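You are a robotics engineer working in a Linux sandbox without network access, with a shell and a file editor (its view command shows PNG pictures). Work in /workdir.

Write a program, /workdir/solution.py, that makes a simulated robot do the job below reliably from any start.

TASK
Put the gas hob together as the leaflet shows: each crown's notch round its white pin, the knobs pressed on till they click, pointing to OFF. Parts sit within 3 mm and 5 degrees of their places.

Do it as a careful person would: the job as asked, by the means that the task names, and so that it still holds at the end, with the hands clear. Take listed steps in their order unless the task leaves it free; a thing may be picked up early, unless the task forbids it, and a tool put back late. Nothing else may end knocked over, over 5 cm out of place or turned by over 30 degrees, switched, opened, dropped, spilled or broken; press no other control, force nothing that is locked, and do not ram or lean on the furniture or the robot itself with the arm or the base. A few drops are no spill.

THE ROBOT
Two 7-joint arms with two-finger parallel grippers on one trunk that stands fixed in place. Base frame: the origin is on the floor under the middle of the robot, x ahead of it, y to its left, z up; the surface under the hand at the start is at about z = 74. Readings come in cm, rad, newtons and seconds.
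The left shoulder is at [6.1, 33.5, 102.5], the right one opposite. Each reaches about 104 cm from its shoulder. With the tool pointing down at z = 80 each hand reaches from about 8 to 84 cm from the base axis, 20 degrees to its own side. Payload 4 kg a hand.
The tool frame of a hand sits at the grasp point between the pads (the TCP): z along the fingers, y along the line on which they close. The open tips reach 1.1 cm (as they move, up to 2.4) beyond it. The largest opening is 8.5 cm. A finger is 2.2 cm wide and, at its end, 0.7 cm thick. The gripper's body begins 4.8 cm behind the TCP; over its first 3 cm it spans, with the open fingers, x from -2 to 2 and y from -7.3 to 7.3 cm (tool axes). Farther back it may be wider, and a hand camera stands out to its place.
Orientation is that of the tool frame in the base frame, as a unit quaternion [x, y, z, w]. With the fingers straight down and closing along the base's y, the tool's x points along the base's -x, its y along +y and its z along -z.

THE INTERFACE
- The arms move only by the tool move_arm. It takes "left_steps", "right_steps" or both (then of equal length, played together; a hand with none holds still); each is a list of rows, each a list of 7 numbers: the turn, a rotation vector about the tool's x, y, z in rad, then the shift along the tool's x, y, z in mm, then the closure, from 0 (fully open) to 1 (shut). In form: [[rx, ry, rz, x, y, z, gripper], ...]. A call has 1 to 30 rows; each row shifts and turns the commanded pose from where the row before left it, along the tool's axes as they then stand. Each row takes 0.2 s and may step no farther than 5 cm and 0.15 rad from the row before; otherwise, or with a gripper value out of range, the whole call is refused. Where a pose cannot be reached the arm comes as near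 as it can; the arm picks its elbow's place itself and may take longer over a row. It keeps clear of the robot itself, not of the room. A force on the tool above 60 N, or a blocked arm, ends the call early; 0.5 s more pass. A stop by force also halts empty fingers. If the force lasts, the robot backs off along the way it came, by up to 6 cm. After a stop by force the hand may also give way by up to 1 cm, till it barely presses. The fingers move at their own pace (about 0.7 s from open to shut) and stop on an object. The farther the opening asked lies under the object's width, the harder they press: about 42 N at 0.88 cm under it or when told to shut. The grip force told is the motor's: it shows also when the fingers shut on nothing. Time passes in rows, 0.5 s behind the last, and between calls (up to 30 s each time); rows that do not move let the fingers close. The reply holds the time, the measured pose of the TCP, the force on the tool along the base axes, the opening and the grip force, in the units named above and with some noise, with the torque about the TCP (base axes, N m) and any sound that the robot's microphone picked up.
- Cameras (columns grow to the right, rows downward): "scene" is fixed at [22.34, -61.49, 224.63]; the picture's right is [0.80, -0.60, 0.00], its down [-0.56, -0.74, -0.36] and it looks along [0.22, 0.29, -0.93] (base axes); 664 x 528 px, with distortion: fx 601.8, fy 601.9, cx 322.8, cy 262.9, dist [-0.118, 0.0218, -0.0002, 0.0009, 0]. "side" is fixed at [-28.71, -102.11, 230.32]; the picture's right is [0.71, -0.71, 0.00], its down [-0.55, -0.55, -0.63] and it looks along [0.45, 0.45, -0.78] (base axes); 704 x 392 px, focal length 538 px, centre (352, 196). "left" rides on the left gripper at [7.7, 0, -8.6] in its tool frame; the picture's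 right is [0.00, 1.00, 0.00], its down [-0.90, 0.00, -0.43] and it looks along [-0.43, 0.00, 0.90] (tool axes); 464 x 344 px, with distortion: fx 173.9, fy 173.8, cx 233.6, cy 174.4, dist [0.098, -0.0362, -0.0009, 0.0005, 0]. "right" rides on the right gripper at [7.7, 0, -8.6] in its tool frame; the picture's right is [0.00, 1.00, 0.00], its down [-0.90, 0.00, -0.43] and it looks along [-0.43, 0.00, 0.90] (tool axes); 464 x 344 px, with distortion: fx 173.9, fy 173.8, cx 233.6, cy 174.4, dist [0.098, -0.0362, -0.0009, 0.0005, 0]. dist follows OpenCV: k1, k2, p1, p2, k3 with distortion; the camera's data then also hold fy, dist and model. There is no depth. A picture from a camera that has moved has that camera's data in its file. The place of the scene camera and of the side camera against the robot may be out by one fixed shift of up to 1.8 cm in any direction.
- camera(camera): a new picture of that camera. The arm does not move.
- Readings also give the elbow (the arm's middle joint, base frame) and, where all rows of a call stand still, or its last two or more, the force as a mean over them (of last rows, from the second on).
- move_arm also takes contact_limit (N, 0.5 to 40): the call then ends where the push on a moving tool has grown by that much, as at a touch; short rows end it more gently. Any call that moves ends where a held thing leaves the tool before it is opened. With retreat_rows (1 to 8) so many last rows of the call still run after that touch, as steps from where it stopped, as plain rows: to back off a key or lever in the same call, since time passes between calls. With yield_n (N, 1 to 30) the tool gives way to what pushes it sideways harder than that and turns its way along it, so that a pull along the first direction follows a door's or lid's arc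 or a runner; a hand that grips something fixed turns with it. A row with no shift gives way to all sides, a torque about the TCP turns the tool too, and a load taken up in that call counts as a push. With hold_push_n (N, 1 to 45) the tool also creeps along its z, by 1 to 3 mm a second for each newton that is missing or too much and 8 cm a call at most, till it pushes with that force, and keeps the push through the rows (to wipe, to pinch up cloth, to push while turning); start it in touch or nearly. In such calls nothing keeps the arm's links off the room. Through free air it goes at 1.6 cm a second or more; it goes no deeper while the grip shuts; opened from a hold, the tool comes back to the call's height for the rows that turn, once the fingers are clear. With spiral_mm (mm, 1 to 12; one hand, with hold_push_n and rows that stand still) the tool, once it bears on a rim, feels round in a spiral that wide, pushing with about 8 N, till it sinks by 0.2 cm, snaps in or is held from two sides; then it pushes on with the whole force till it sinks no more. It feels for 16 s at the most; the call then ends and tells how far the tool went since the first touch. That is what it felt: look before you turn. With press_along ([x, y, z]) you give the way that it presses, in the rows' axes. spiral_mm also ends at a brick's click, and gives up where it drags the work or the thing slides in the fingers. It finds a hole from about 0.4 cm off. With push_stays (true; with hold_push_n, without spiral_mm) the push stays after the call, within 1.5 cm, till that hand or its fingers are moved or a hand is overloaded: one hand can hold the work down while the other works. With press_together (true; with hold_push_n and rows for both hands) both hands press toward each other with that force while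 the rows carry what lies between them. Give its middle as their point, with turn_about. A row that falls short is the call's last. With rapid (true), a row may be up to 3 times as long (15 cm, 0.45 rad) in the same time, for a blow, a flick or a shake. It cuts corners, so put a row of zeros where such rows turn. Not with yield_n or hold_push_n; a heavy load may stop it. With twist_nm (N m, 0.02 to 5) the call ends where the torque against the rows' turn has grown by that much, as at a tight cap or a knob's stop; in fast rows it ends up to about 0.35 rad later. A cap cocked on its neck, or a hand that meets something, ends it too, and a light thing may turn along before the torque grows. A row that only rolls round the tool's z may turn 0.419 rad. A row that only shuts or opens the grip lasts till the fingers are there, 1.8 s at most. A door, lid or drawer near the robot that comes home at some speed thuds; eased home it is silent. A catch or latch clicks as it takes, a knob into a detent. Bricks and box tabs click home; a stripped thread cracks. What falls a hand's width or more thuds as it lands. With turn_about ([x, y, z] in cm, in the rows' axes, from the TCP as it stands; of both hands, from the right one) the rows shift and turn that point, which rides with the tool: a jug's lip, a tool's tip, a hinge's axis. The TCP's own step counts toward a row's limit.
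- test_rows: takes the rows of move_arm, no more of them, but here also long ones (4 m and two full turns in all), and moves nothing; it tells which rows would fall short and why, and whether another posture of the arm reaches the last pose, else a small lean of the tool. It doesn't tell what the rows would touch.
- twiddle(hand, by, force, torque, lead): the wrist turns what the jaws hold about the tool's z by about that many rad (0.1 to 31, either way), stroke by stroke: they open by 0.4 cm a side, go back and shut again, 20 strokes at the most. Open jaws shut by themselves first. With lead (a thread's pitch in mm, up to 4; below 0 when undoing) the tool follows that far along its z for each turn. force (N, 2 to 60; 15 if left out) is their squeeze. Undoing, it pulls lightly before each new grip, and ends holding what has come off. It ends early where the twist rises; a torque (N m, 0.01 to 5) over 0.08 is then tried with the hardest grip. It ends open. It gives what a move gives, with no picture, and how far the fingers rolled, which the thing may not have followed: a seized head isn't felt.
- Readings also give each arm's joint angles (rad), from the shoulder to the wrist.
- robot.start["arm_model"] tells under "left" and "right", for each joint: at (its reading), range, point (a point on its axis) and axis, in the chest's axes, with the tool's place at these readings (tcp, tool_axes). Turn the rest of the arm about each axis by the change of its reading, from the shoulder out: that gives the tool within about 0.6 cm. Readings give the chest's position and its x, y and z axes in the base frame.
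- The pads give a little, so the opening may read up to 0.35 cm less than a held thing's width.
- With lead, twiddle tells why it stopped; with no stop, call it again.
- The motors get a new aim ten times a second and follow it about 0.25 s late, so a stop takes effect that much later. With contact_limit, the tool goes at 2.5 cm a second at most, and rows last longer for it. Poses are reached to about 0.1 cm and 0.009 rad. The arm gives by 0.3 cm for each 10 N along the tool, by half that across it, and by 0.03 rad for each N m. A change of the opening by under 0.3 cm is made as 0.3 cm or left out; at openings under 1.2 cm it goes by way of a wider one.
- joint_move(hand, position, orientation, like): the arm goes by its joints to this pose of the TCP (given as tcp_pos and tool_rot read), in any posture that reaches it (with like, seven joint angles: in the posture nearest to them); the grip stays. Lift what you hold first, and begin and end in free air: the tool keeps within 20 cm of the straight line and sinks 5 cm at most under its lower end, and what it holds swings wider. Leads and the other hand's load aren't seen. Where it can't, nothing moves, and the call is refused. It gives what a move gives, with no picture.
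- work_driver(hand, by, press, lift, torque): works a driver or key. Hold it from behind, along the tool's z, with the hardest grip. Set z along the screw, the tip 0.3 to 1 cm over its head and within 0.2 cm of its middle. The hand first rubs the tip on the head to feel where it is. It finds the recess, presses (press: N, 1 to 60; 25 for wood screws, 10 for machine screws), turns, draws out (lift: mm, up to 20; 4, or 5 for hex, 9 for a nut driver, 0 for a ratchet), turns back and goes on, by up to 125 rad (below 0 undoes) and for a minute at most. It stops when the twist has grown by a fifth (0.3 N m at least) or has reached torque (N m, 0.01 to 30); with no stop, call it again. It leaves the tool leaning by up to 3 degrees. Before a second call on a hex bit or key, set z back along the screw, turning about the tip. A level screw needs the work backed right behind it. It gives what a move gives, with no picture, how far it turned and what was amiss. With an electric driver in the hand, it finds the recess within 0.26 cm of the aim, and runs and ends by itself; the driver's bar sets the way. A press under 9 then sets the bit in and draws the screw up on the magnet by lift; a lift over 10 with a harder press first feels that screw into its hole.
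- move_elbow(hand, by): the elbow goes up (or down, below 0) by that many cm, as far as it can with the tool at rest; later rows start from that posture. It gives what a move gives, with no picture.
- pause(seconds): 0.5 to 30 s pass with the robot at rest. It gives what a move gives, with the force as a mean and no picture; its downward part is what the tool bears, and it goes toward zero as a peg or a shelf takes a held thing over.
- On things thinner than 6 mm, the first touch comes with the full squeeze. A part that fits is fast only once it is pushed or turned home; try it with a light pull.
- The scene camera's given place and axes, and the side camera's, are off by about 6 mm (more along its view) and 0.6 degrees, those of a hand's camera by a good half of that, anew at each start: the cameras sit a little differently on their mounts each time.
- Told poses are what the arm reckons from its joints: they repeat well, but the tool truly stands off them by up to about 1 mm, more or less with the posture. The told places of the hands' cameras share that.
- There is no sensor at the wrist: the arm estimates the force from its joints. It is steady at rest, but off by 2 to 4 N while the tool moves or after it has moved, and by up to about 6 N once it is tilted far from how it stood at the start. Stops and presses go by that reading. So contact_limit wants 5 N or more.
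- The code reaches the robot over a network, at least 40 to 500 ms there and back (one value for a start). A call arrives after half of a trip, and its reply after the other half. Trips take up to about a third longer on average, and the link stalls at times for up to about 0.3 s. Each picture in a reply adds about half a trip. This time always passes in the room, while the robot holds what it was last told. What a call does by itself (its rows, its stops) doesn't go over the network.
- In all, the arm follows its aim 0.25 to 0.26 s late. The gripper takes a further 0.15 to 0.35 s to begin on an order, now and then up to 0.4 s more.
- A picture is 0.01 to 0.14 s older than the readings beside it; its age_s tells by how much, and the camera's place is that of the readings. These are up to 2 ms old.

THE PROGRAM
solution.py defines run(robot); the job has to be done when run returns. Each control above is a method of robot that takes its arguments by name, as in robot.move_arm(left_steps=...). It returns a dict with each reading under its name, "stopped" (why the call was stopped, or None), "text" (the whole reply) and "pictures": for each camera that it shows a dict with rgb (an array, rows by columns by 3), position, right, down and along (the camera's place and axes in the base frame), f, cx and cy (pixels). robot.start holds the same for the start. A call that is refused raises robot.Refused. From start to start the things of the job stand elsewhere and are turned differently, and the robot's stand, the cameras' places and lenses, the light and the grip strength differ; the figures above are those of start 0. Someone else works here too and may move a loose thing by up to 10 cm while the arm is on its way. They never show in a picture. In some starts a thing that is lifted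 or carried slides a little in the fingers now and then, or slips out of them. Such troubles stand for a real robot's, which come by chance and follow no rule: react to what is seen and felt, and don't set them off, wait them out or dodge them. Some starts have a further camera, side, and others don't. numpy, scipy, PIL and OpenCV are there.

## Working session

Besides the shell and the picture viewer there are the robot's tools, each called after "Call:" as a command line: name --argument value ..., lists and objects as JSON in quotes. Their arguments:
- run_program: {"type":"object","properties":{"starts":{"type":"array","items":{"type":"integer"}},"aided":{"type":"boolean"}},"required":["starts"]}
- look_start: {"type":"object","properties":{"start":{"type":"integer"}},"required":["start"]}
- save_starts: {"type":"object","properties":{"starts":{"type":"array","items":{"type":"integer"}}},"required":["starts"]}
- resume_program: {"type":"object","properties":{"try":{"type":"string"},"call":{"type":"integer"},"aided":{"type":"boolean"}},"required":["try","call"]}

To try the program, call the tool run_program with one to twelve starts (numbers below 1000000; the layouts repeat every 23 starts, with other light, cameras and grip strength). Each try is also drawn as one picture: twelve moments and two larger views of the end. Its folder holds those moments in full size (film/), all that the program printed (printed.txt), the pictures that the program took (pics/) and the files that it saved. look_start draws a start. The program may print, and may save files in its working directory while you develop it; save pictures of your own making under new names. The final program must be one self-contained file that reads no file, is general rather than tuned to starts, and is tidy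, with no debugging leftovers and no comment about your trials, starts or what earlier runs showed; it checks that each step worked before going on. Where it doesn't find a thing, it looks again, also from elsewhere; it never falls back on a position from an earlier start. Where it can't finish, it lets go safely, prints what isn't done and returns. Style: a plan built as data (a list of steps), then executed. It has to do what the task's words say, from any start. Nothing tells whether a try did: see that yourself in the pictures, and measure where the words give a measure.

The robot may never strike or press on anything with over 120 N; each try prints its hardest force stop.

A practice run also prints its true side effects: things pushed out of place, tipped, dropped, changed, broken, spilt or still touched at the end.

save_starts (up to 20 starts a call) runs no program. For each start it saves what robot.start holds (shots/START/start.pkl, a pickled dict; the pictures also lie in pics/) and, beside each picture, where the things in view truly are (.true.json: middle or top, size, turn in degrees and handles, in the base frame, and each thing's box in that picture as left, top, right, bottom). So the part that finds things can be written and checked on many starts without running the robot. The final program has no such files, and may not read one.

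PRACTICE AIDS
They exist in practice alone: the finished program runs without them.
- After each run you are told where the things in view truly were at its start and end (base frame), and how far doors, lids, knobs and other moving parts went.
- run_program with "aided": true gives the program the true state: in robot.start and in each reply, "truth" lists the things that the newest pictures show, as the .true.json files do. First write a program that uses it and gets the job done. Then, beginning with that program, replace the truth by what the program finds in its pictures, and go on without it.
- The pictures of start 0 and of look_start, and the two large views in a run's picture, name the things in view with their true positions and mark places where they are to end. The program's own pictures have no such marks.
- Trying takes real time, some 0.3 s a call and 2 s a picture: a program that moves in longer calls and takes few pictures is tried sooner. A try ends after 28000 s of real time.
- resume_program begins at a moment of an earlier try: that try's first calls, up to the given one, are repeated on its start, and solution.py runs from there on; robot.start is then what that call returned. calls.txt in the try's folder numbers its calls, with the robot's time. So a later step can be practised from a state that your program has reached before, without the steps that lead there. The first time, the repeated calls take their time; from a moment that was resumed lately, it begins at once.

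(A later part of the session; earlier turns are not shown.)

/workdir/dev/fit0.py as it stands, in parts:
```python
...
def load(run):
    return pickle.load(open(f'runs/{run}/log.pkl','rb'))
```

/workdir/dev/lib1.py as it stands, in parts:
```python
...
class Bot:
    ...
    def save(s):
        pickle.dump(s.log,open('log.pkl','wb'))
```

View /tmp/chk1018.png

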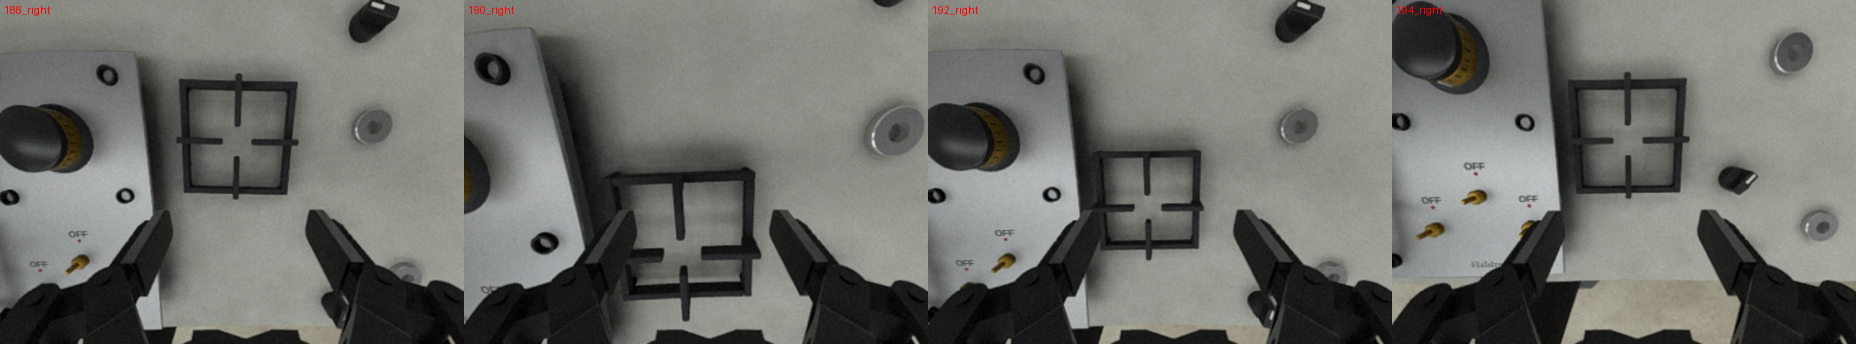

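Call:
run_program --starts '[1023,1024,1025,1026,1027,1028,1029,1030,1031,1032,1033,1034]' --aided false

```text
start 1023: the program ran to its end; ended at 627 s after 303 calls; force stops 0; side effects: none; picture: runs/025_start1023/film.png
truly, at the start (base frame, cm): small burner crown middle [86.2, 23.2, 74.8], turned -171.0 degrees; small burner cap middle [52.0, -49.0, 74.7], turned -103.0 degrees; pan support middle [56.9, 26.1, 76.3], turned 168.0 degrees; medium burner crown middle [51.6, 40.3, 74.8], turned 176.0 degrees; medium burner cap middle [69.6, -49.8, 74.7], turned -102.0 degrees; pan support middle [74.2, 22.0, 76.3], turned -90.0 degrees; large burner crown middle [71.9, 46.7, 74.8], turned -129.0 degrees; large burner cap middle [81.1, -45.7, 74.7], turned 103.0 degrees; pan support middle [68.3, -32.1, 76.3], turned -83.0 degrees; knob bezel middle [46.6, -33.5, 74.4], turned -91.0 degrees; knob bezel middle [80.8, -27.0, 74.4], turned -160.0 degrees; knob bezel middle [70.8, 33.3, 74.4], turned -115.0 degrees; hob knob middle [59.0, -57.7, 75.4], turned 48.0 degrees; hob knob middle [53.0, -29.3, 75.4], turned 143.0 degrees; hob knob middle [55.8, -37.0, 75.4], turned 58.0 degrees; gas hob middle [65.0, -5.0, 77.0], turned -90.0 degrees
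truly, at the end (base frame, cm): small burner crown middle [57.2, 3.5, 79.4], turned -91.0 degrees; small burner cap middle [57.1, 3.5, 80.3], turned -58.0 degrees; pan support middle [73.0, 3.5, 80.3], turned 180.0 degrees; medium burner crown middle [73.0, 3.5, 79.4], turned -90.0 degrees; medium burner cap middle [73.1, 3.6, 80.3], turned -56.0 degrees; pan support middle [57.2, 3.5, 80.3], turned -90.0 degrees; large burner crown middle [73.0, -13.5, 79.4], turned -90.0 degrees; large burner cap middle [73.1, -13.5, 80.3], turned 133.0 degrees; pan support middle [73.0, -13.5, 80.3], turned -90.0 degrees; knob bezel middle [55.1, -19.0, 78.4], turned -75.0 degrees; knob bezel middle [58.8, -13.9, 78.4], turned -149.0 degrees; knob bezel middle [55.0, -8.6, 78.4], turned -158.0 degrees; hob knob middle [55.0, -19.0, 80.4], turned -90.0 degrees; hob knob middle [55.0, -8.6, 80.4], turned -90.0 degrees; hob knob middle [58.8, -13.8, 80.4], turned -90.0 degrees

start 1024: the program ran to its end; ended at 529 s after 261 calls; force stops 0; side effects: none; picture: runs/025_start1024/film.png
truly, at the start (base frame, cm): small burner crown middle [72.4, 51.4, 74.8], turned -77.0 degrees; small burner cap middle [78.1, -53.4, 74.7], turned 134.0 degrees; pan support middle [54.2, 26.4, 76.3], turned -89.0 degrees; medium burner crown middle [54.2, 50.2, 74.8], turned -121.0 degrees; medium burner cap middle [89.7, -36.3, 74.7], turned 107.0 degrees; pan support middle [73.7, 27.3, 76.3], turned -99.0 degrees; large burner crown middle [55.4, 38.8, 74.8], turned 178.0 degrees; large burner cap middle [73.8, -41.7, 74.7], turned -149.0 degrees; pan support middle [76.1, -28.4, 76.3], turned -93.0 degrees; knob bezel middle [54.5, -25.2, 74.4], turned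 48.0 degrees; knob bezel middle [62.9, -30.3, 74.4], turned -165.0 degrees; knob bezel middle [67.8, 44.3, 74.4], turned 63.0 degrees; hob knob middle [54.5, -43.6, 75.4], turned -21.0 degrees; hob knob middle [47.7, -43.2, 75.4], turned 31.0 degrees; hob knob middle [60.7, -36.7, 75.4], turned -153.0 degrees; gas hob middle [65.0, 0.0, 77.0], turned -90.0 degrees
truly, at the end (base frame, cm): small burner crown middle [57.2, 8.5, 79.4], turned -91.0 degrees; small burner cap middle [57.2, 8.5, 80.3], turned -167.0 degrees; pan support middle [57.3, 8.5, 80.3], turned -90.0 degrees; medium burner crown middle [73.1, 8.5, 79.4], turned -89.0 degrees; medium burner cap middle [73.1, 8.5, 80.3], turned 137.0 degrees; pan support middle [73.0, 8.6, 80.3], turned -90.0 degrees; large burner crown middle [73.1, -8.5, 79.4], turned -91.0 degrees; large burner cap middle [73.0, -8.5, 80.3], turned -132.0 degrees; pan support middle [73.0, -8.5, 80.3], turned -90.0 degrees; knob bezel middle [58.9, -8.8, 78.4], turned 66.0 degrees; knob bezel middle [55.0, -14.0, 78.4], turned -161.0 degrees; knob bezel middle [55.1, -3.6, 78.4], turned 30.0 degrees; hob knob middle [55.0, -14.0, 80.4], turned -90.0 degrees; hob knob middle [58.8, -8.8, 80.4], turned -90.0 degrees; hob knob middle [55.0, -3.6, 80.4], turned -90.0 degrees

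start 1025: the program ran to its end; ended at 797 s after 352 calls; force stops 0; side effects: none; picture: runs/025_start1025/film.png
truly, at the start (base frame, cm): small burner crown middle [82.0, 45.0, 74.8], turned 132.0 degrees; small burner cap middle [64.5, -50.0, 74.7], turned 179.0 degrees; pan support middle [55.8, 31.9, 76.3], turned -86.0 degrees; medium burner crown middle [59.9, 45.8, 74.8], turned -85.0 degrees; medium burner cap middle [93.0, -34.6, 74.7], turned -58.0 degrees; pan support middle [77.8, 28.1, 76.3], turned -64.0 degrees; large burner crown middle [68.1, 44.5, 74.8], turned -172.0 degrees; large burner cap middle [67.5, -41.5, 74.7], turned -90.0 degrees; pan support middle [70.7, -28.9, 76.3], turned -88.0 degrees; knob bezel middle [53.4, -21.7, 74.4], turned 179.0 degrees; knob bezel middle [55.6, -31.4, 74.4], turned 131.0 degrees; knob bezel middle [52.3, 52.8, 74.4], turned 122.0 degrees; hob knob middle [76.9, -41.2, 75.4], turned 171.0 degrees; hob knob middle [53.9, -44.6, 75.4], turned -140.0 degrees; hob knob middle [47.3, -29.9, 75.4], turned -3.0 degrees; gas hob middle [65.0, 0.0, 77.0], turned -90.0 degrees
truly, at the end (base frame, cm): small burner crown middle [57.2, 8.5, 79.4], turned -91.0 degrees; small burner cap middle [57.2, 8.6, 80.3], turned -122.0 degrees; pan support middle [73.0, 8.5, 80.3], turned -90.0 degrees; medium burner crown middle [73.0, 8.5, 79.4], turned -90.0 degrees; medium burner cap middle [73.1, 8.6, 80.3], turned -28.0 degrees; pan support middle [57.2, 8.5, 80.3], turned -90.0 degrees; large burner crown middle [73.1, -8.5, 79.4], turned -91.0 degrees; large burner cap middle [73.0, -8.5, 80.3], turned -63.0 degrees; pan support middle [73.0, -8.5, 80.3], turned -90.0 degrees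; knob bezel middle [58.8, -8.8, 78.4], turned 149.0 degrees; knob bezel middle [55.1, -14.0, 78.4], turned 147.0 degrees; knob bezel middle [55.1, -3.6, 78.4], turned 68.0 degrees; hob knob middle [58.8, -8.8, 80.4], turned -90.0 degrees; hob knob middle [55.0, -14.0, 80.4], turned -90.0 degrees; hob knob middle [55.0, -3.6, 80.4], turned -90.0 degrees
Trouble: the medium crown has slipped out of the fingers.
Trouble: the fingers did not close on the large cap as they should.
Trouble: the pan support has slipped out of the fingers.

start 1026: the program ran to its end; ended at 756 s after 305 calls; force stops 0; side effects: none; picture: runs/025_start1026/film.png
truly, at the start (base frame, cm): small burner crown middle [60.8, 33.6, 74.8], turned 80.0 degrees; small burner cap middle [62.2, -47.4, 74.7], turned -117.0 degrees; pan support middle [59.8, 21.7, 76.3], turned 3.0 degrees; medium burner crown middle [59.0, 41.1, 74.8], turned 164.0 degrees; medium burner cap middle [79.4, -38.3, 74.7], turned -35.0 degrees; pan support middle [77.7, 26.6, 76.3], turned -64.0 degrees; large burner crown middle [97.1, 25.8, 74.8], turned 16.0 degrees; large burner cap middle [71.8, -50.1, 74.7], turned -73.0 degrees; pan support middle [93.1, -46.0, 76.3], turned 105.0 degrees; knob bezel middle [57.9, -30.2, 74.4], turned 64.0 degrees; knob bezel middle [71.5, -40.7, 74.4], turned -15.0 degrees; knob bezel middle [68.2, 48.6, 74.4], turned -37.0 degrees; hob knob middle [58.6, -39.7, 75.4], turned 121.0 degrees; hob knob middle [60.8, -60.6, 75.4], turned 38.0 degrees; hob knob middle [69.6, -28.4, 75.4], turned 147.0 degrees; gas hob middle [70.0, -5.0, 77.0], turned -90.0 degrees
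truly, at the end (base frame, cm): small burner crown middle [62.2, 3.6, 79.4], turned -89.0 degrees; small burner cap middle [62.2, 3.5, 80.3], turned -71.0 degrees; pan support middle [62.3, 3.5, 80.3], turned 0.0 degrees; medium burner crown middle [78.1, 3.5, 79.4], turned -89.0 degrees; medium burner cap middle [78.1, 3.5, 80.3], turned -21.0 degrees; pan support middle [78.1, 3.5, 80.3], turned -90.0 degrees; large burner crown middle [78.1, -13.5, 79.4], turned -91.0 degrees; large burner cap middle [78.1, -13.5, 80.3], turned -42.0 degrees; pan support middle [78.0, -13.5, 80.3], turned 90.0 degrees; knob bezel middle [63.9, -13.8, 78.4], turned 94.0 degrees; knob bezel middle [60.0, -19.0, 78.4], turned 2.0 degrees; knob bezel middle [60.1, -8.6, 78.4], turned -89.0 degrees; hob knob middle [63.8, -13.8, 80.4], turned -90.0 degrees; hob knob middle [60.0, -19.0, 80.4], turned -90.0 degrees; hob knob middle [60.0, -8.6, 80.4], turned -90.0 degrees
Trouble: the fingers did not close on the bezel as they should.

start 1027: the program ran to its end; ended at 671 s after 295 calls; force stops 0; side effects: none; picture: runs/025_start1027/film.png
truly, at the start (base frame, cm): small burner crown middle [72.2, 36.6, 74.8], turned -146.0 degrees; small burner cap middle [52.2, -59.3, 74.7], turned 53.0 degrees; pan support middle [53.7, 26.3, 76.3], turned 87.0 degrees; medium burner crown middle [58.9, 46.0, 74.8], turned -64.0 degrees; medium burner cap middle [73.6, -60.0, 74.7], turned -26.0 degrees; pan support middle [72.8, 23.3, 76.3], turned -80.0 degrees; large burner crown middle [93.2, 22.1, 74.8], turned 91.0 degrees; large burner cap middle [86.0, -40.1, 74.7], turned -113.0 degrees; pan support middle [72.6, -32.1, 76.3], turned -89.0 degrees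; knob bezel middle [52.7, -31.0, 74.4], turned -23.0 degrees; knob bezel middle [59.5, -28.4, 74.4], turned 15.0 degrees; knob bezel middle [49.2, 38.2, 74.4], turned 52.0 degrees; hob knob middle [59.0, -37.5, 75.4], turned -49.0 degrees; hob knob middle [56.8, -48.7, 75.4], turned 135.0 degrees; hob knob middle [94.2, -45.5, 75.4], turned 98.0 degrees; gas hob middle [65.0, -5.0, 77.0], turned -90.0 degrees
truly, at the end (base frame, cm): small burner crown middle [57.2, 3.5, 79.4], turned -92.0 degrees; small burner cap middle [57.1, 3.5, 80.3], turned 113.0 degrees; pan support middle [73.0, 3.5, 80.3], turned 90.0 degrees; medium burner crown middle [73.1, 3.5, 79.4], turned -91.0 degrees; medium burner cap middle [73.1, 3.5, 80.3], turned 19.0 degrees; pan support middle [57.2, 3.5, 80.3], turned -90.0 degrees; large burner crown middle [73.1, -13.5, 79.4], turned -91.0 degrees; large burner cap middle [73.1, -13.5, 80.3], turned -97.0 degrees; pan support middle [73.0, -13.5, 80.3], turned -90.0 degrees; knob bezel middle [55.0, -19.0, 78.4], turned -5.0 degrees; knob bezel middle [58.8, -13.8, 78.4], turned 41.0 degrees; knob bezel middle [55.1, -8.6, 78.4], turned 7.0 degrees; hob knob middle [55.0, -8.6, 80.4], turned -89.0 degrees; hob knob middle [55.0, -19.0, 80.4], turned -90.0 degrees; hob knob middle [58.8, -13.8, 80.4], turned -90.0 degrees

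start 1028: the program ran to its end; ended at 647 s after 312 calls; force stops 0; side effects: none; picture: runs/025_start1028/film.png
truly, at the start (base frame, cm): small burner crown middle [68.8, 31.0, 74.8], turned 36.0 degrees; small burner cap middle [86.0, -47.9, 74.7], turned -73.0 degrees; pan support middle [56.4, 16.0, 76.3], turned -93.0 degrees; medium burner crown middle [72.0, 45.5, 74.8], turned -131.0 degrees; medium burner cap middle [87.9, -26.1, 74.7], turned -11.0 degrees; pan support middle [79.2, 16.2, 76.3], turned -87.0 degrees; large burner crown middle [50.4, 29.4, 74.8], turned -49.0 degrees; large burner cap middle [75.5, -51.4, 74.7], turned 43.0 degrees; pan support middle [71.4, -37.4, 76.3], turned -76.0 degrees; knob bezel middle [48.2, -37.7, 74.4], turned 178.0 degrees; knob bezel middle [57.1, -33.5, 74.4], turned -2.0 degrees; knob bezel middle [85.2, 33.1, 74.4], turned 165.0 degrees; hob knob middle [54.3, -44.0, 75.4], turned -83.0 degrees; hob knob middle [64.4, -57.1, 75.4], turned 108.0 degrees; hob knob middle [51.6, -50.4, 75.4], turned 33.0 degrees; gas hob middle [65.0, -10.0, 77.0], turned -90.0 degrees
truly, at the end (base frame, cm): small burner crown middle [57.3, -1.4, 79.4], turned -91.0 degrees; small burner cap middle [57.2, -1.5, 80.3], turned -27.0 degrees; pan support middle [57.2, -1.5, 80.3], turned -90.0 degrees; medium burner crown middle [73.0, -1.5, 79.4], turned -91.0 degrees; medium burner cap middle [73.0, -1.5, 80.3], turned 19.0 degrees; pan support middle [73.0, -1.4, 80.3], turned -90.0 degrees; large burner crown middle [73.0, -18.4, 79.4], turned -90.0 degrees; large burner cap middle [73.1, -18.4, 80.3], turned 72.0 degrees; pan support middle [73.0, -18.5, 80.3], turned -90.0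 degrees; knob bezel middle [55.0, -24.0, 78.4], turned -167.0 degrees; knob bezel middle [58.9, -18.8, 78.4], turned 30.0 degrees; knob bezel middle [55.1, -13.6, 78.4], turned 122.0 degrees; hob knob middle [55.0, -13.6, 80.4], turned -90.0 degrees; hob knob middle [55.0, -24.0, 80.4], turned -90.0 degrees; hob knob middle [58.8, -18.8, 80.4], turned -90.0 degrees
Trouble: the pan support has slipped out of the fingers.

start 1029: the program ran to its end; ended at 653 s after 277 calls; force stops 0; side effects: none; picture: runs/025_start1029/film.png
truly, at the start (base frame, cm): small burner crown middle [69.0, 39.6, 74.8], turned -50.0 degrees; small burner cap middle [50.2, -41.7, 74.7], turned -57.0 degrees; pan support middle [56.4, 26.5, 76.3], turned 177.0 degrees; medium burner crown middle [50.8, 41.7, 74.8], turned -9.0 degrees; medium burner cap middle [83.0, -43.7, 74.7], turned -46.0 degrees; pan support middle [83.2, 31.7, 76.3], turned -64.0 degrees; large burner crown middle [77.7, 51.2, 74.8], turned -142.0 degrees; large burner cap middle [61.1, -51.5, 74.7], turned 17.0 degrees; pan support middle [77.5, -29.3, 76.3], turned 16.0 degrees; knob bezel middle [53.9, -24.7, 74.4], turned 169.0 degrees; knob bezel middle [63.0, -28.6, 74.4], turned -15.0 degrees; knob bezel middle [63.7, 49.7, 74.4], turned 144.0 degrees; hob knob middle [71.7, -50.5, 75.4], turned 8.0 degrees; hob knob middle [72.3, -42.5, 75.4], turned 57.0 degrees; hob knob middle [62.7, -34.6, 75.4], turned -178.0 degrees; gas hob middle [65.0, 0.0, 77.0], turned -90.0 degrees
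truly, at the end (base frame, cm): small burner crown middle [57.3, 8.5, 79.4], turned -91.0 degrees; small burner cap middle [57.2, 8.5, 80.3], turned 3.0 degrees; pan support middle [57.3, 8.5, 80.3], turned -180.0 degrees; medium burner crown middle [73.1, 8.5, 79.4], turned -91.0 degrees; medium burner cap middle [73.1, 8.5, 80.3], turned -16.0 degrees; pan support middle [73.1, 8.5, 80.3], turned -90.0 degrees; large burner crown middle [73.0, -8.5, 79.4], turned -90.0 degrees; large burner cap middle [73.0, -8.5, 80.3], turned 48.0 degrees; pan support middle [73.1, -8.5, 80.3], turned 0.0 degrees; knob bezel middle [58.8, -8.9, 78.4], turned -176.0 degrees; knob bezel middle [55.1, -14.0, 78.4], turned -46.0 degrees; knob bezel middle [55.1, -3.7, 78.4], turned 114.0 degrees; hob knob middle [55.0, -14.0, 80.4], turned -90.0 degrees; hob knob middle [58.8, -8.8, 80.4], turned -89.0 degrees; hob knob middle [55.0, -3.6, 80.4], turned -90.0 degrees

start 1030: the program ran to its end; ended at 655 s after 294 calls; force stops 0; side effects: none; picture: runs/025_start1030/film.png
truly, at the start (base frame, cm): small burner crown middle [88.1, 45.3, 74.8], turned 123.0 degrees; small burner cap middle [73.6, -56.7, 74.7], turned -126.0 degrees; pan support middle [55.2, 23.5, 76.3], turned -85.0 degrees; medium burner crown middle [54.0, 49.0, 74.8], turned 169.0 degrees; medium burner cap middle [70.6, -44.6, 74.7], turned -72.0 degrees; pan support middle [76.8, 26.9, 76.3], turned 46.0 degrees; large burner crown middle [68.5, 45.8, 74.8], turned -98.0 degrees; large burner cap middle [54.4, -45.2, 74.7], turned -104.0 degrees; pan support middle [75.3, -32.5, 76.3], turned -1.0 degrees; knob bezel middle [54.9, -28.9, 74.4], turned -115.0 degrees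; knob bezel middle [87.6, -35.4, 74.4], turned -137.0 degrees; knob bezel middle [48.4, 34.4, 74.4], turned -4.0 degrees; hob knob middle [63.9, -35.3, 75.4], turned -107.0 degrees; hob knob middle [62.3, -45.3, 75.4], turned -64.0 degrees; hob knob middle [57.3, -36.2, 75.4], turned 74.0 degrees; gas hob middle [65.0, -5.0, 77.0], turned -90.0 degrees
truly, at the end (base frame, cm): small burner crown middle [57.2, 3.5, 79.4], turned -90.0 degrees; small burner cap middle [57.2, 3.5, 80.3], turned -79.0 degrees; pan support middle [57.2, 3.6, 80.3], turned -90.0 degrees; medium burner crown middle [73.1, 3.5, 79.4], turned -90.0 degrees; medium burner cap middle [73.1, 3.5, 80.3], turned 3.0 degrees; pan support middle [73.1, 3.5, 80.3], turned 90.0 degrees; large burner crown middle [73.1, -13.6, 79.4], turned -90.0 degrees; large burner cap middle [73.1, -13.5, 80.3], turned -106.0 degrees; pan support middle [73.0, -13.5, 80.3], turned 0.0 degrees; knob bezel middle [58.9, -13.7, 78.4], turned -84.0 degrees; knob bezel middle [55.1, -19.0, 78.4], turned -84.0 degrees; knob bezel middle [55.0, -8.7, 78.4], turned -48.0 degrees; hob knob middle [55.0, -8.6, 80.4], turned -90.0 degrees; hob knob middle [55.0, -19.0, 80.4], turned -90.0 degrees; hob knob middle [58.8, -13.8, 80.4], turned -90.0 degrees

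start 1031: the program ran to its end; ended at 591 s after 273 calls; force stops 0; side effects: none; picture: runs/025_start1031/film.png
truly, at the start (base frame, cm): small burner crown middle [76.9, 45.8, 74.8], turned 64.0 degrees; small burner cap middle [82.3, -50.4, 74.7], turned -121.0 degrees; pan support middle [53.5, 26.3, 76.3], turned 87.0 degrees; medium burner crown middle [49.2, 51.3, 74.8], turned -16.0 degrees; medium burner cap middle [86.3, -38.6, 74.7], turned -38.0 degrees; pan support middle [80.2, 31.8, 76.3], turned 28.0 degrees; large burner crown middle [61.2, 44.1, 74.8], turned -159.0 degrees; large burner cap middle [70.0, -41.2, 74.7], turned -174.0 degrees; pan support middle [73.4, -26.9, 76.3], turned -89.0 degrees; knob bezel middle [52.5, -25.3, 74.4], turned -67.0 degrees; knob bezel middle [59.4, -22.9, 74.4], turned 14.0 degrees; knob bezel middle [51.9, 42.9, 74.4], turned -145.0 degrees; hob knob middle [54.2, -49.5, 75.4], turned 106.0 degrees; hob knob middle [51.2, -38.9, 75.4], turned 94.0 degrees; hob knob middle [59.9, -34.4, 75.4], turned -55.0 degrees; gas hob middle [65.0, 0.0, 77.0], turned -90.0 degrees
truly, at the end (base frame, cm): small burner crown middle [57.3, 8.5, 79.4], turned -89.0 degrees; small burner cap middle [57.3, 8.6, 80.3], turned -59.0 degrees; pan support middle [57.2, 8.5, 80.3], turned 90.0 degrees; medium burner crown middle [73.1, 8.5, 79.4], turned -90.0 degrees; medium burner cap middle [73.1, 8.5, 80.3], turned -7.0 degrees; pan support middle [73.0, 8.6, 80.3], turned 0.0 degrees; large burner crown middle [73.1, -8.5, 79.4], turned -90.0 degrees; large burner cap middle [73.1, -8.5, 80.3], turned -158.0 degrees; pan support middle [73.0, -8.5, 80.3], turned -90.0 degrees; knob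 bezel middle [55.0, -14.0, 78.4], turned -64.0 degrees; knob bezel middle [58.8, -8.8, 78.4], turned 3.0 degrees; knob bezel middle [55.0, -3.7, 78.4], turned -179.0 degrees; hob knob middle [55.0, -14.0, 80.4], turned -90.0 degrees; hob knob middle [58.8, -8.8, 80.4], turned -90.0 degrees; hob knob middle [55.0, -3.6, 80.4], turned -90.0 degrees

start 1032: the program ran to its end; ended at 621 s after 284 calls; force stops 0; side effects: none; picture: runs/025_start1032/film.png
truly, at the start (base frame, cm): small burner crown middle [57.6, 43.0, 74.8], turned -175.0 degrees; small burner cap middle [55.1, -50.3, 74.7], turned 18.0 degrees; pan support middle [53.1, 17.5, 76.3], turned -91.0 degrees; medium burner crown middle [49.7, 39.0, 74.8], turned 25.0 degrees; medium burner cap middle [57.2, -59.5, 74.7], turned 118.0 degrees; pan support middle [70.2, 16.8, 76.3], turned -85.0 degrees; large burner crown middle [65.2, 32.2, 74.8], turned 69.0 degrees; large burner cap middle [69.8, -58.9, 74.7], turned -100.0 degrees; pan support middle [81.4, -41.8, 76.3], turned 97.0 degrees; knob bezel middle [57.6, -32.2, 74.4], turned 125.0 degrees; knob bezel middle [69.0, -36.7, 74.4], turned -32.0 degrees; knob bezel middle [48.5, 31.1, 74.4], turned 157.0 degrees; hob knob middle [85.0, -57.0, 75.4], turned 124.0 degrees; hob knob middle [49.7, -43.1, 75.4], turned -3.0 degrees; hob knob middle [67.7, -46.1, 75.4], turned -123.0 degrees; gas hob middle [65.0, -10.0, 77.0], turned -90.0 degrees
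truly, at the end (base frame, cm): small burner crown middle [57.2, -1.5, 79.4], turned -89.0 degrees; small burner cap middle [57.2, -1.5, 80.3], turned 64.0 degrees; pan support middle [73.0, -1.5, 80.3], turned -180.0 degrees; medium burner crown middle [73.1, -1.5, 79.4], turned -91.0 degrees; medium burner cap middle [73.1, -1.4, 80.3], turned -153.0 degrees; pan support middle [57.2, -1.5, 80.3], turned -90.0 degrees; large burner crown middle [73.1, -18.5, 79.4], turned -90.0 degrees; large burner cap middle [73.1, -18.5, 80.3], turned -70.0 degrees; pan support middle [73.1, -18.5, 80.3], turned 90.0 degrees; knob bezel middle [58.8, -18.9, 78.4], turned 95.0 degrees; knob bezel middle [55.1, -24.0, 78.4], turned -13.0 degrees; knob bezel middle [55.0, -13.6, 78.4], turned 112.0 degrees; hob knob middle [55.0, -24.0, 80.4], turned -90.0 degrees; hob knob middle [55.0, -13.6, 80.4], turned -89.0 degrees; hob knob middle [58.8, -18.8, 80.4], turned -90.0 degrees

start 1033: the program ran to its end; ended at 590 s after 280 calls; force stops 0; side effects: none; picture: runs/025_start1033/film.png
truly, at the start (base frame, cm): small burner crown middle [81.5, 35.9, 74.8], turned 18.0 degrees; small burner cap middle [86.2, -48.3, 74.7], turned -131.0 degrees; pan support middle [55.3, 18.6, 76.3], turned 177.0 degrees; medium burner crown middle [70.6, 40.1, 74.8], turned 94.0 degrees; medium burner cap middle [73.6, -52.6, 74.7], turned -134.0 degrees; pan support middle [75.7, 18.7, 76.3], turned -88.0 degrees; large burner crown middle [65.6, 31.4, 74.8], turned 43.0 degrees; large burner cap middle [64.5, -51.8, 74.7], turned -176.0 degrees; pan support middle [70.0, -37.9, 76.3], turned -71.0 degrees; knob bezel middle [46.3, -39.5, 74.4], turned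 -144.0 degrees; knob bezel middle [55.4, -35.5, 74.4], turned 170.0 degrees; knob bezel middle [49.3, 32.6, 74.4], turned -78.0 degrees; hob knob middle [51.1, -46.1, 75.4], turned -96.0 degrees; hob knob middle [57.4, -59.7, 75.4], turned -85.0 degrees; hob knob middle [83.2, -63.9, 75.4], turned -76.0 degrees; gas hob middle [65.0, -10.0, 77.0], turned -90.0 degrees
truly, at the end (base frame, cm): small burner crown middle [57.3, -1.5, 79.4], turned -90.0 degrees; small burner cap middle [57.3, -1.5, 80.3], turned -86.0 degrees; pan support middle [57.2, -1.6, 80.3], turned -180.0 degrees; medium burner crown middle [73.1, -1.5, 79.4], turned -90.0 degrees; medium burner cap middle [73.1, -1.5, 80.3], turned -88.0 degrees; pan support middle [73.0, -1.5, 80.3], turned -90.0 degrees; large burner crown middle [73.1, -18.5, 79.4], turned -90.0 degrees; large burner cap middle [73.1, -18.4, 80.3], turned -116.0 degrees; pan support middle [73.1, -18.5, 80.3], turned -90.0 degrees; knob bezel middle [55.1, -24.0, 78.4], turned -113.0 degrees; knob bezel middle [58.9, -18.8, 78.4], turned -164.0 degrees; knob bezel middle [55.0, -13.5, 78.4], turned -121.0 degrees; hob knob middle [55.0, -13.6, 80.4], turned -90.0 degrees; hob knob middle [58.8, -18.8, 80.4], turned -90.0 degrees; hob knob middle [55.0, -24.0, 80.4], turned -90.0 degrees

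start 1034: the program ran to its end; ended at 614 s after 284 calls; force stops 0; side effects: none; picture: runs/025_start1034/film.png
truly, at the start (base frame, cm): small burner crown middle [74.6, 37.5, 74.8], turned 5.0 degrees; small burner cap middle [62.4, -33.6, 74.7], turned -164.0 degrees; pan support middle [65.6, 22.6, 76.3], turned -85.0 degrees; medium burner crown middle [62.4, 36.6, 74.8], turned 155.0 degrees; medium burner cap middle [58.9, -45.3, 74.7], turned -114.0 degrees; pan support middle [83.7, 25.1, 76.3], turned -77.0 degrees; large burner crown middle [74.2, 46.3, 74.8], turned 179.0 degrees; large burner cap middle [88.3, -56.3, 74.7], turned 66.0 degrees; pan support middle [93.2, -37.3, 76.3], turned -119.0 degrees; knob bezel middle [61.5, -26.7, 74.4], turned 173.0 degrees; knob bezel middle [78.9, -52.7, 74.4], turned -70.0 degrees; knob bezel middle [64.4, 48.6, 74.4], turned 17.0 degrees; hob knob middle [55.4, -28.9, 75.4], turned 118.0 degrees; hob knob middle [75.3, -31.4, 75.4], turned -74.0 degrees; hob knob middle [70.2, -38.6, 75.4], turned -94.0 degrees; gas hob middle [70.0, -5.0, 77.0], turned -90.0 degrees
truly, at the end (base frame, cm): small burner crown middle [62.3, 3.5, 79.4], turned -90.0 degrees; small burner cap middle [62.3, 3.5, 80.3], turned -149.0 degrees; pan support middle [62.3, 3.5, 80.3], turned -90.0 degrees; medium burner crown middle [78.0, 3.6, 79.4], turned -90.0 degrees; medium burner cap middle [78.1, 3.6, 80.3], turned -114.0 degrees; pan support middle [78.0, 3.5, 80.3], turned -90.0 degrees; large burner crown middle [78.1, -13.5, 79.4], turned -91.0 degrees; large burner cap middle [78.1, -13.6, 80.3], turned 94.0 degrees; pan support middle [78.1, -13.5, 80.3], turned -90.0 degrees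; knob bezel middle [63.9, -13.8, 78.4], turned 140.0 degrees; knob bezel middle [60.0, -19.0, 78.4], turned -43.0 degrees; knob bezel middle [60.1, -8.6, 78.4], turned -90.0 degrees; hob knob middle [63.8, -13.8, 80.4], turned -90.0 degrees; hob knob middle [60.0, -8.6, 80.4], turned -90.0 degrees; hob knob middle [60.0, -19.0, 80.4], turned -90.0 degrees
```

```bash
cd /workdir && python3 - <<'E'
from PIL import Image, ImageDraw
import glob,os,json,numpy as np
def near(run,xy,lo,hi,r=13):
    out=[]
    for f in sorted(glob.glob(f'runs/{run}/pics/*.json')):
        n=int(os.path.basename(f)[:3]); j=json.load(open(f))
        if lo<=n<=hi and 'scene' not in f and np.hypot(j['position'][0]-xy[0],j['position'][1]-xy[1])<r: out.append((f[:-4]+'png',j['position']))
    return out
for run in ('025_start1025','025_start1026'):
    print(run,[(os.path.basename(f)[:-5],[round(v) for v in json.load(open(f))['position']]) for f in sorted(glob.glob(f'runs/{run}/pics/*.json')) if int(os.path.basename(f)[:3])>140 and int(os.path.basename(f)[:3])<300])
E
```

```text
025_start1025 [('145_right', [57, 14, 92]), ('151_right', [64, 2, 94]), ('154_right', [68, -41, 91]), ('156_right', [73, -44, 91]), ('164_right', [67, -42, 91]), ('166_right', [71, -47, 91]), ('168_right', [75, -48, 92]), ('174_right', [70, -8, 94]), ('180_right', [80, -7, 95]), ('182_right', [54, 29, 98]), ('186_left', [58, 32, 92]), ('194_left', [56, 32, 98]), ('197_left', [45, 22, 93]), ('200_left', [45, 41, 93]), ('206_left', [59, 32, 90]), ('211_left', [77, 9, 94]), ('217_left', [62, 3, 98]), ('220_left', [77, 28, 99]), ('222_left', [64, 28, 93]), ('228_left', [74, 41, 93]), ('231_left', [82, 30, 90]), ('237_left', [62, 9, 94]), ('242_left', [68, 3, 98]), ('244_left', [68, -27, 98]), ('249_right', [74, -41, 94]), ('251_right',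 [82, -26, 94]), ('253_right', [73, -29, 92]), ('258_right', [76, -8, 95]), ('264_right', [62, -2, 98]), ('266_right', [79, 2, 95]), ('270_left', [54, 53, 91]), ('272_left', [59, 56, 90]), ('279_left', [62, -7, 92]), ('284_left', [62, -10, 92]), ('286_left', [55, -23, 91]), ('291_right', [57, -15, 90]), ('296_right', [65, -5, 92])]
025_start1026 [('142_right', [62, -48, 91]), ('144_right', [68, -49, 91]), ('150_right', [63, 6, 94]), ('157_right', [69, 7, 95]), ('159_right', [72, -50, 91]), ('161_right', [76, -51, 92]), ('167_right', [75, -13, 94]), ('174_right', [83, -12, 96]), ('178_left', [78, 26, 98]), ('181_left', [78, 27, 93]), ('186_left', [79, 3, 96]), ('192_left', [69, 3, 101]), ('195_left', [60, 21, 99]), ('197_left', [64, 22, 90]), ('203_left', [67, 3, 94]), ('208_left', [71, 12, 99]), ('212_right', [90, -45, 98]), ('214_right', [90, -47, 93]), ('220_right', [75, -14, 97]), ('226_right', [70, -11, 101]), ('230_left', [70, 49, 91]), ('232_left', [76, 50, 90]), ('240_left', [70, 49, 91]), ('242_left', [77, 51, 91]), ('244_left', [81, 52, 92]), ('251_left', [64, -13, 93]), ('256_left', [65, -14, 93]), ('258_left', [58, -30, 91]), ('261_right', [66, -30, 90]), ('267_right', [70, -10, 92]), ('272_right', [73, -11, 92]), ('274_right', [74, -41, 91]), ('276_right', [79, -41, 90]), ('282_right', [67, -17, 92]), ('287_right', [69, -17, 92]), ('289_right', [70, -29, 93]), ('291_right', [66, -35, 90]), ('297_right', [68, -14, 94])]
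```

View /workdir/runs/025_start1025/film.png

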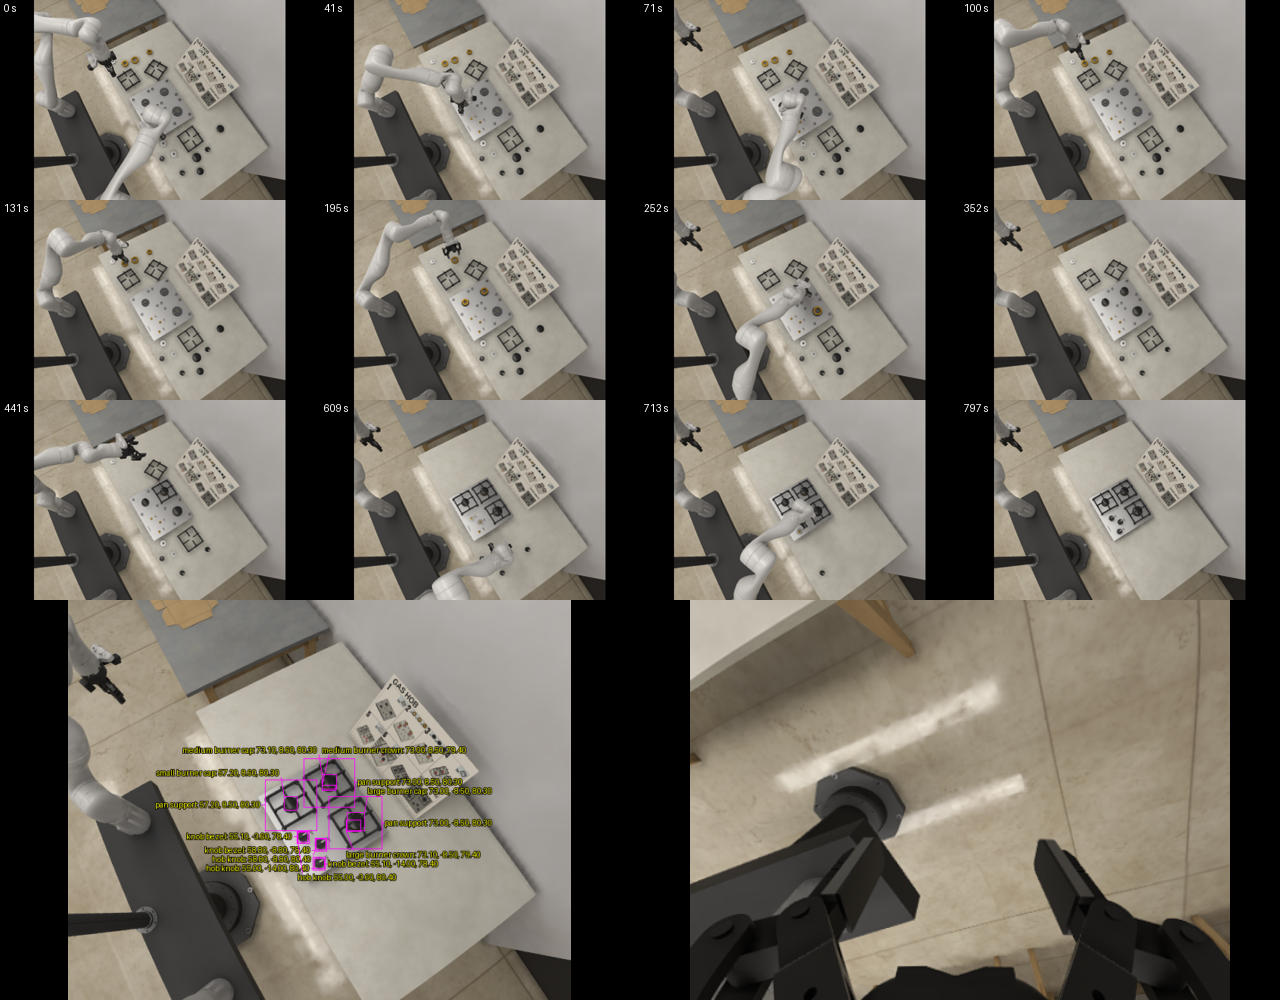

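```bash
cd /workdir && python3 - <<'E'
from PIL import Image, ImageDraw
names=['025_start1025/pics/154_right','025_start1025/pics/156_right','025_start1025/pics/164_right','025_start1026/pics/230_left','025_start1026/pics/232_left','025_start1026/pics/240_left']
W=Image.new('RGB',(464*3,344*2))
for i,n in enumerate(names):
    im=Image.open('runs/'+n+'.png').convert('RGB').resize((464,344)); ImageDraw.Draw(im).text((4,4),n,fill=(255,0,0))
    W.paste(im,(464*(i%3),344*(i//3)))
W.save('/tmp/chkgrip.png')
E
md5sum solution.py runs/025_start1034/solution.py runs/024_start1012/solution.py; cat runs/02[45]_*/printed.txt | sort | uniq -c
```

```text
4d3764d84b20e7891d361e183eb44861  solution.py
4d3764d84b20e7891d361e183eb44861  runs/025_start1034/solution.py
4d3764d84b20e7891d361e183eb44861  runs/024_start1012/solution.py
      1 Trouble: the fingers did not close on the bezel as they should.
      1 Trouble: the fingers did not close on the large cap as they should.
      1 Trouble: the medium crown has slipped out of the fingers.
      2 Trouble: the pan support has slipped out of the fingers.
      1 Trouble: the pan support is no longer where it was.
      1 Trouble: the small cap has slipped out of the fingers.
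      2 Trouble: the small crown has slipped out of the fingers.
```

View /tmp/chkgrip.png

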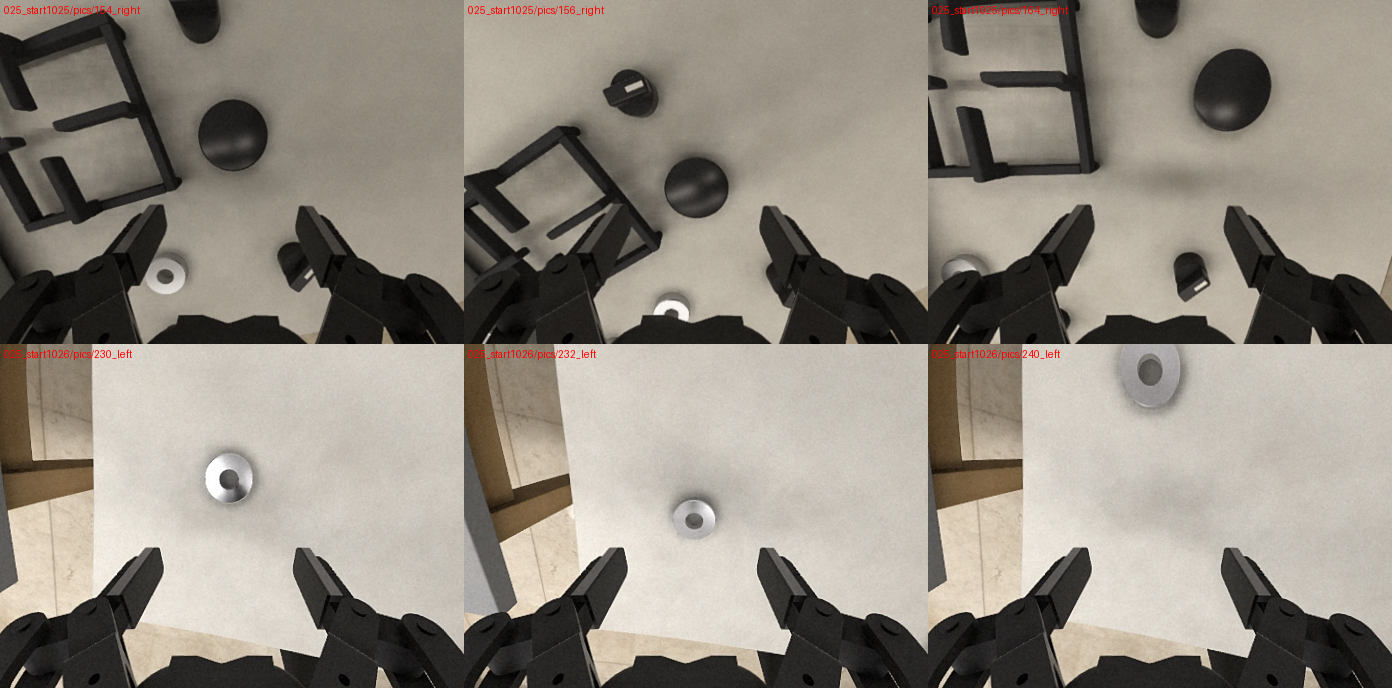

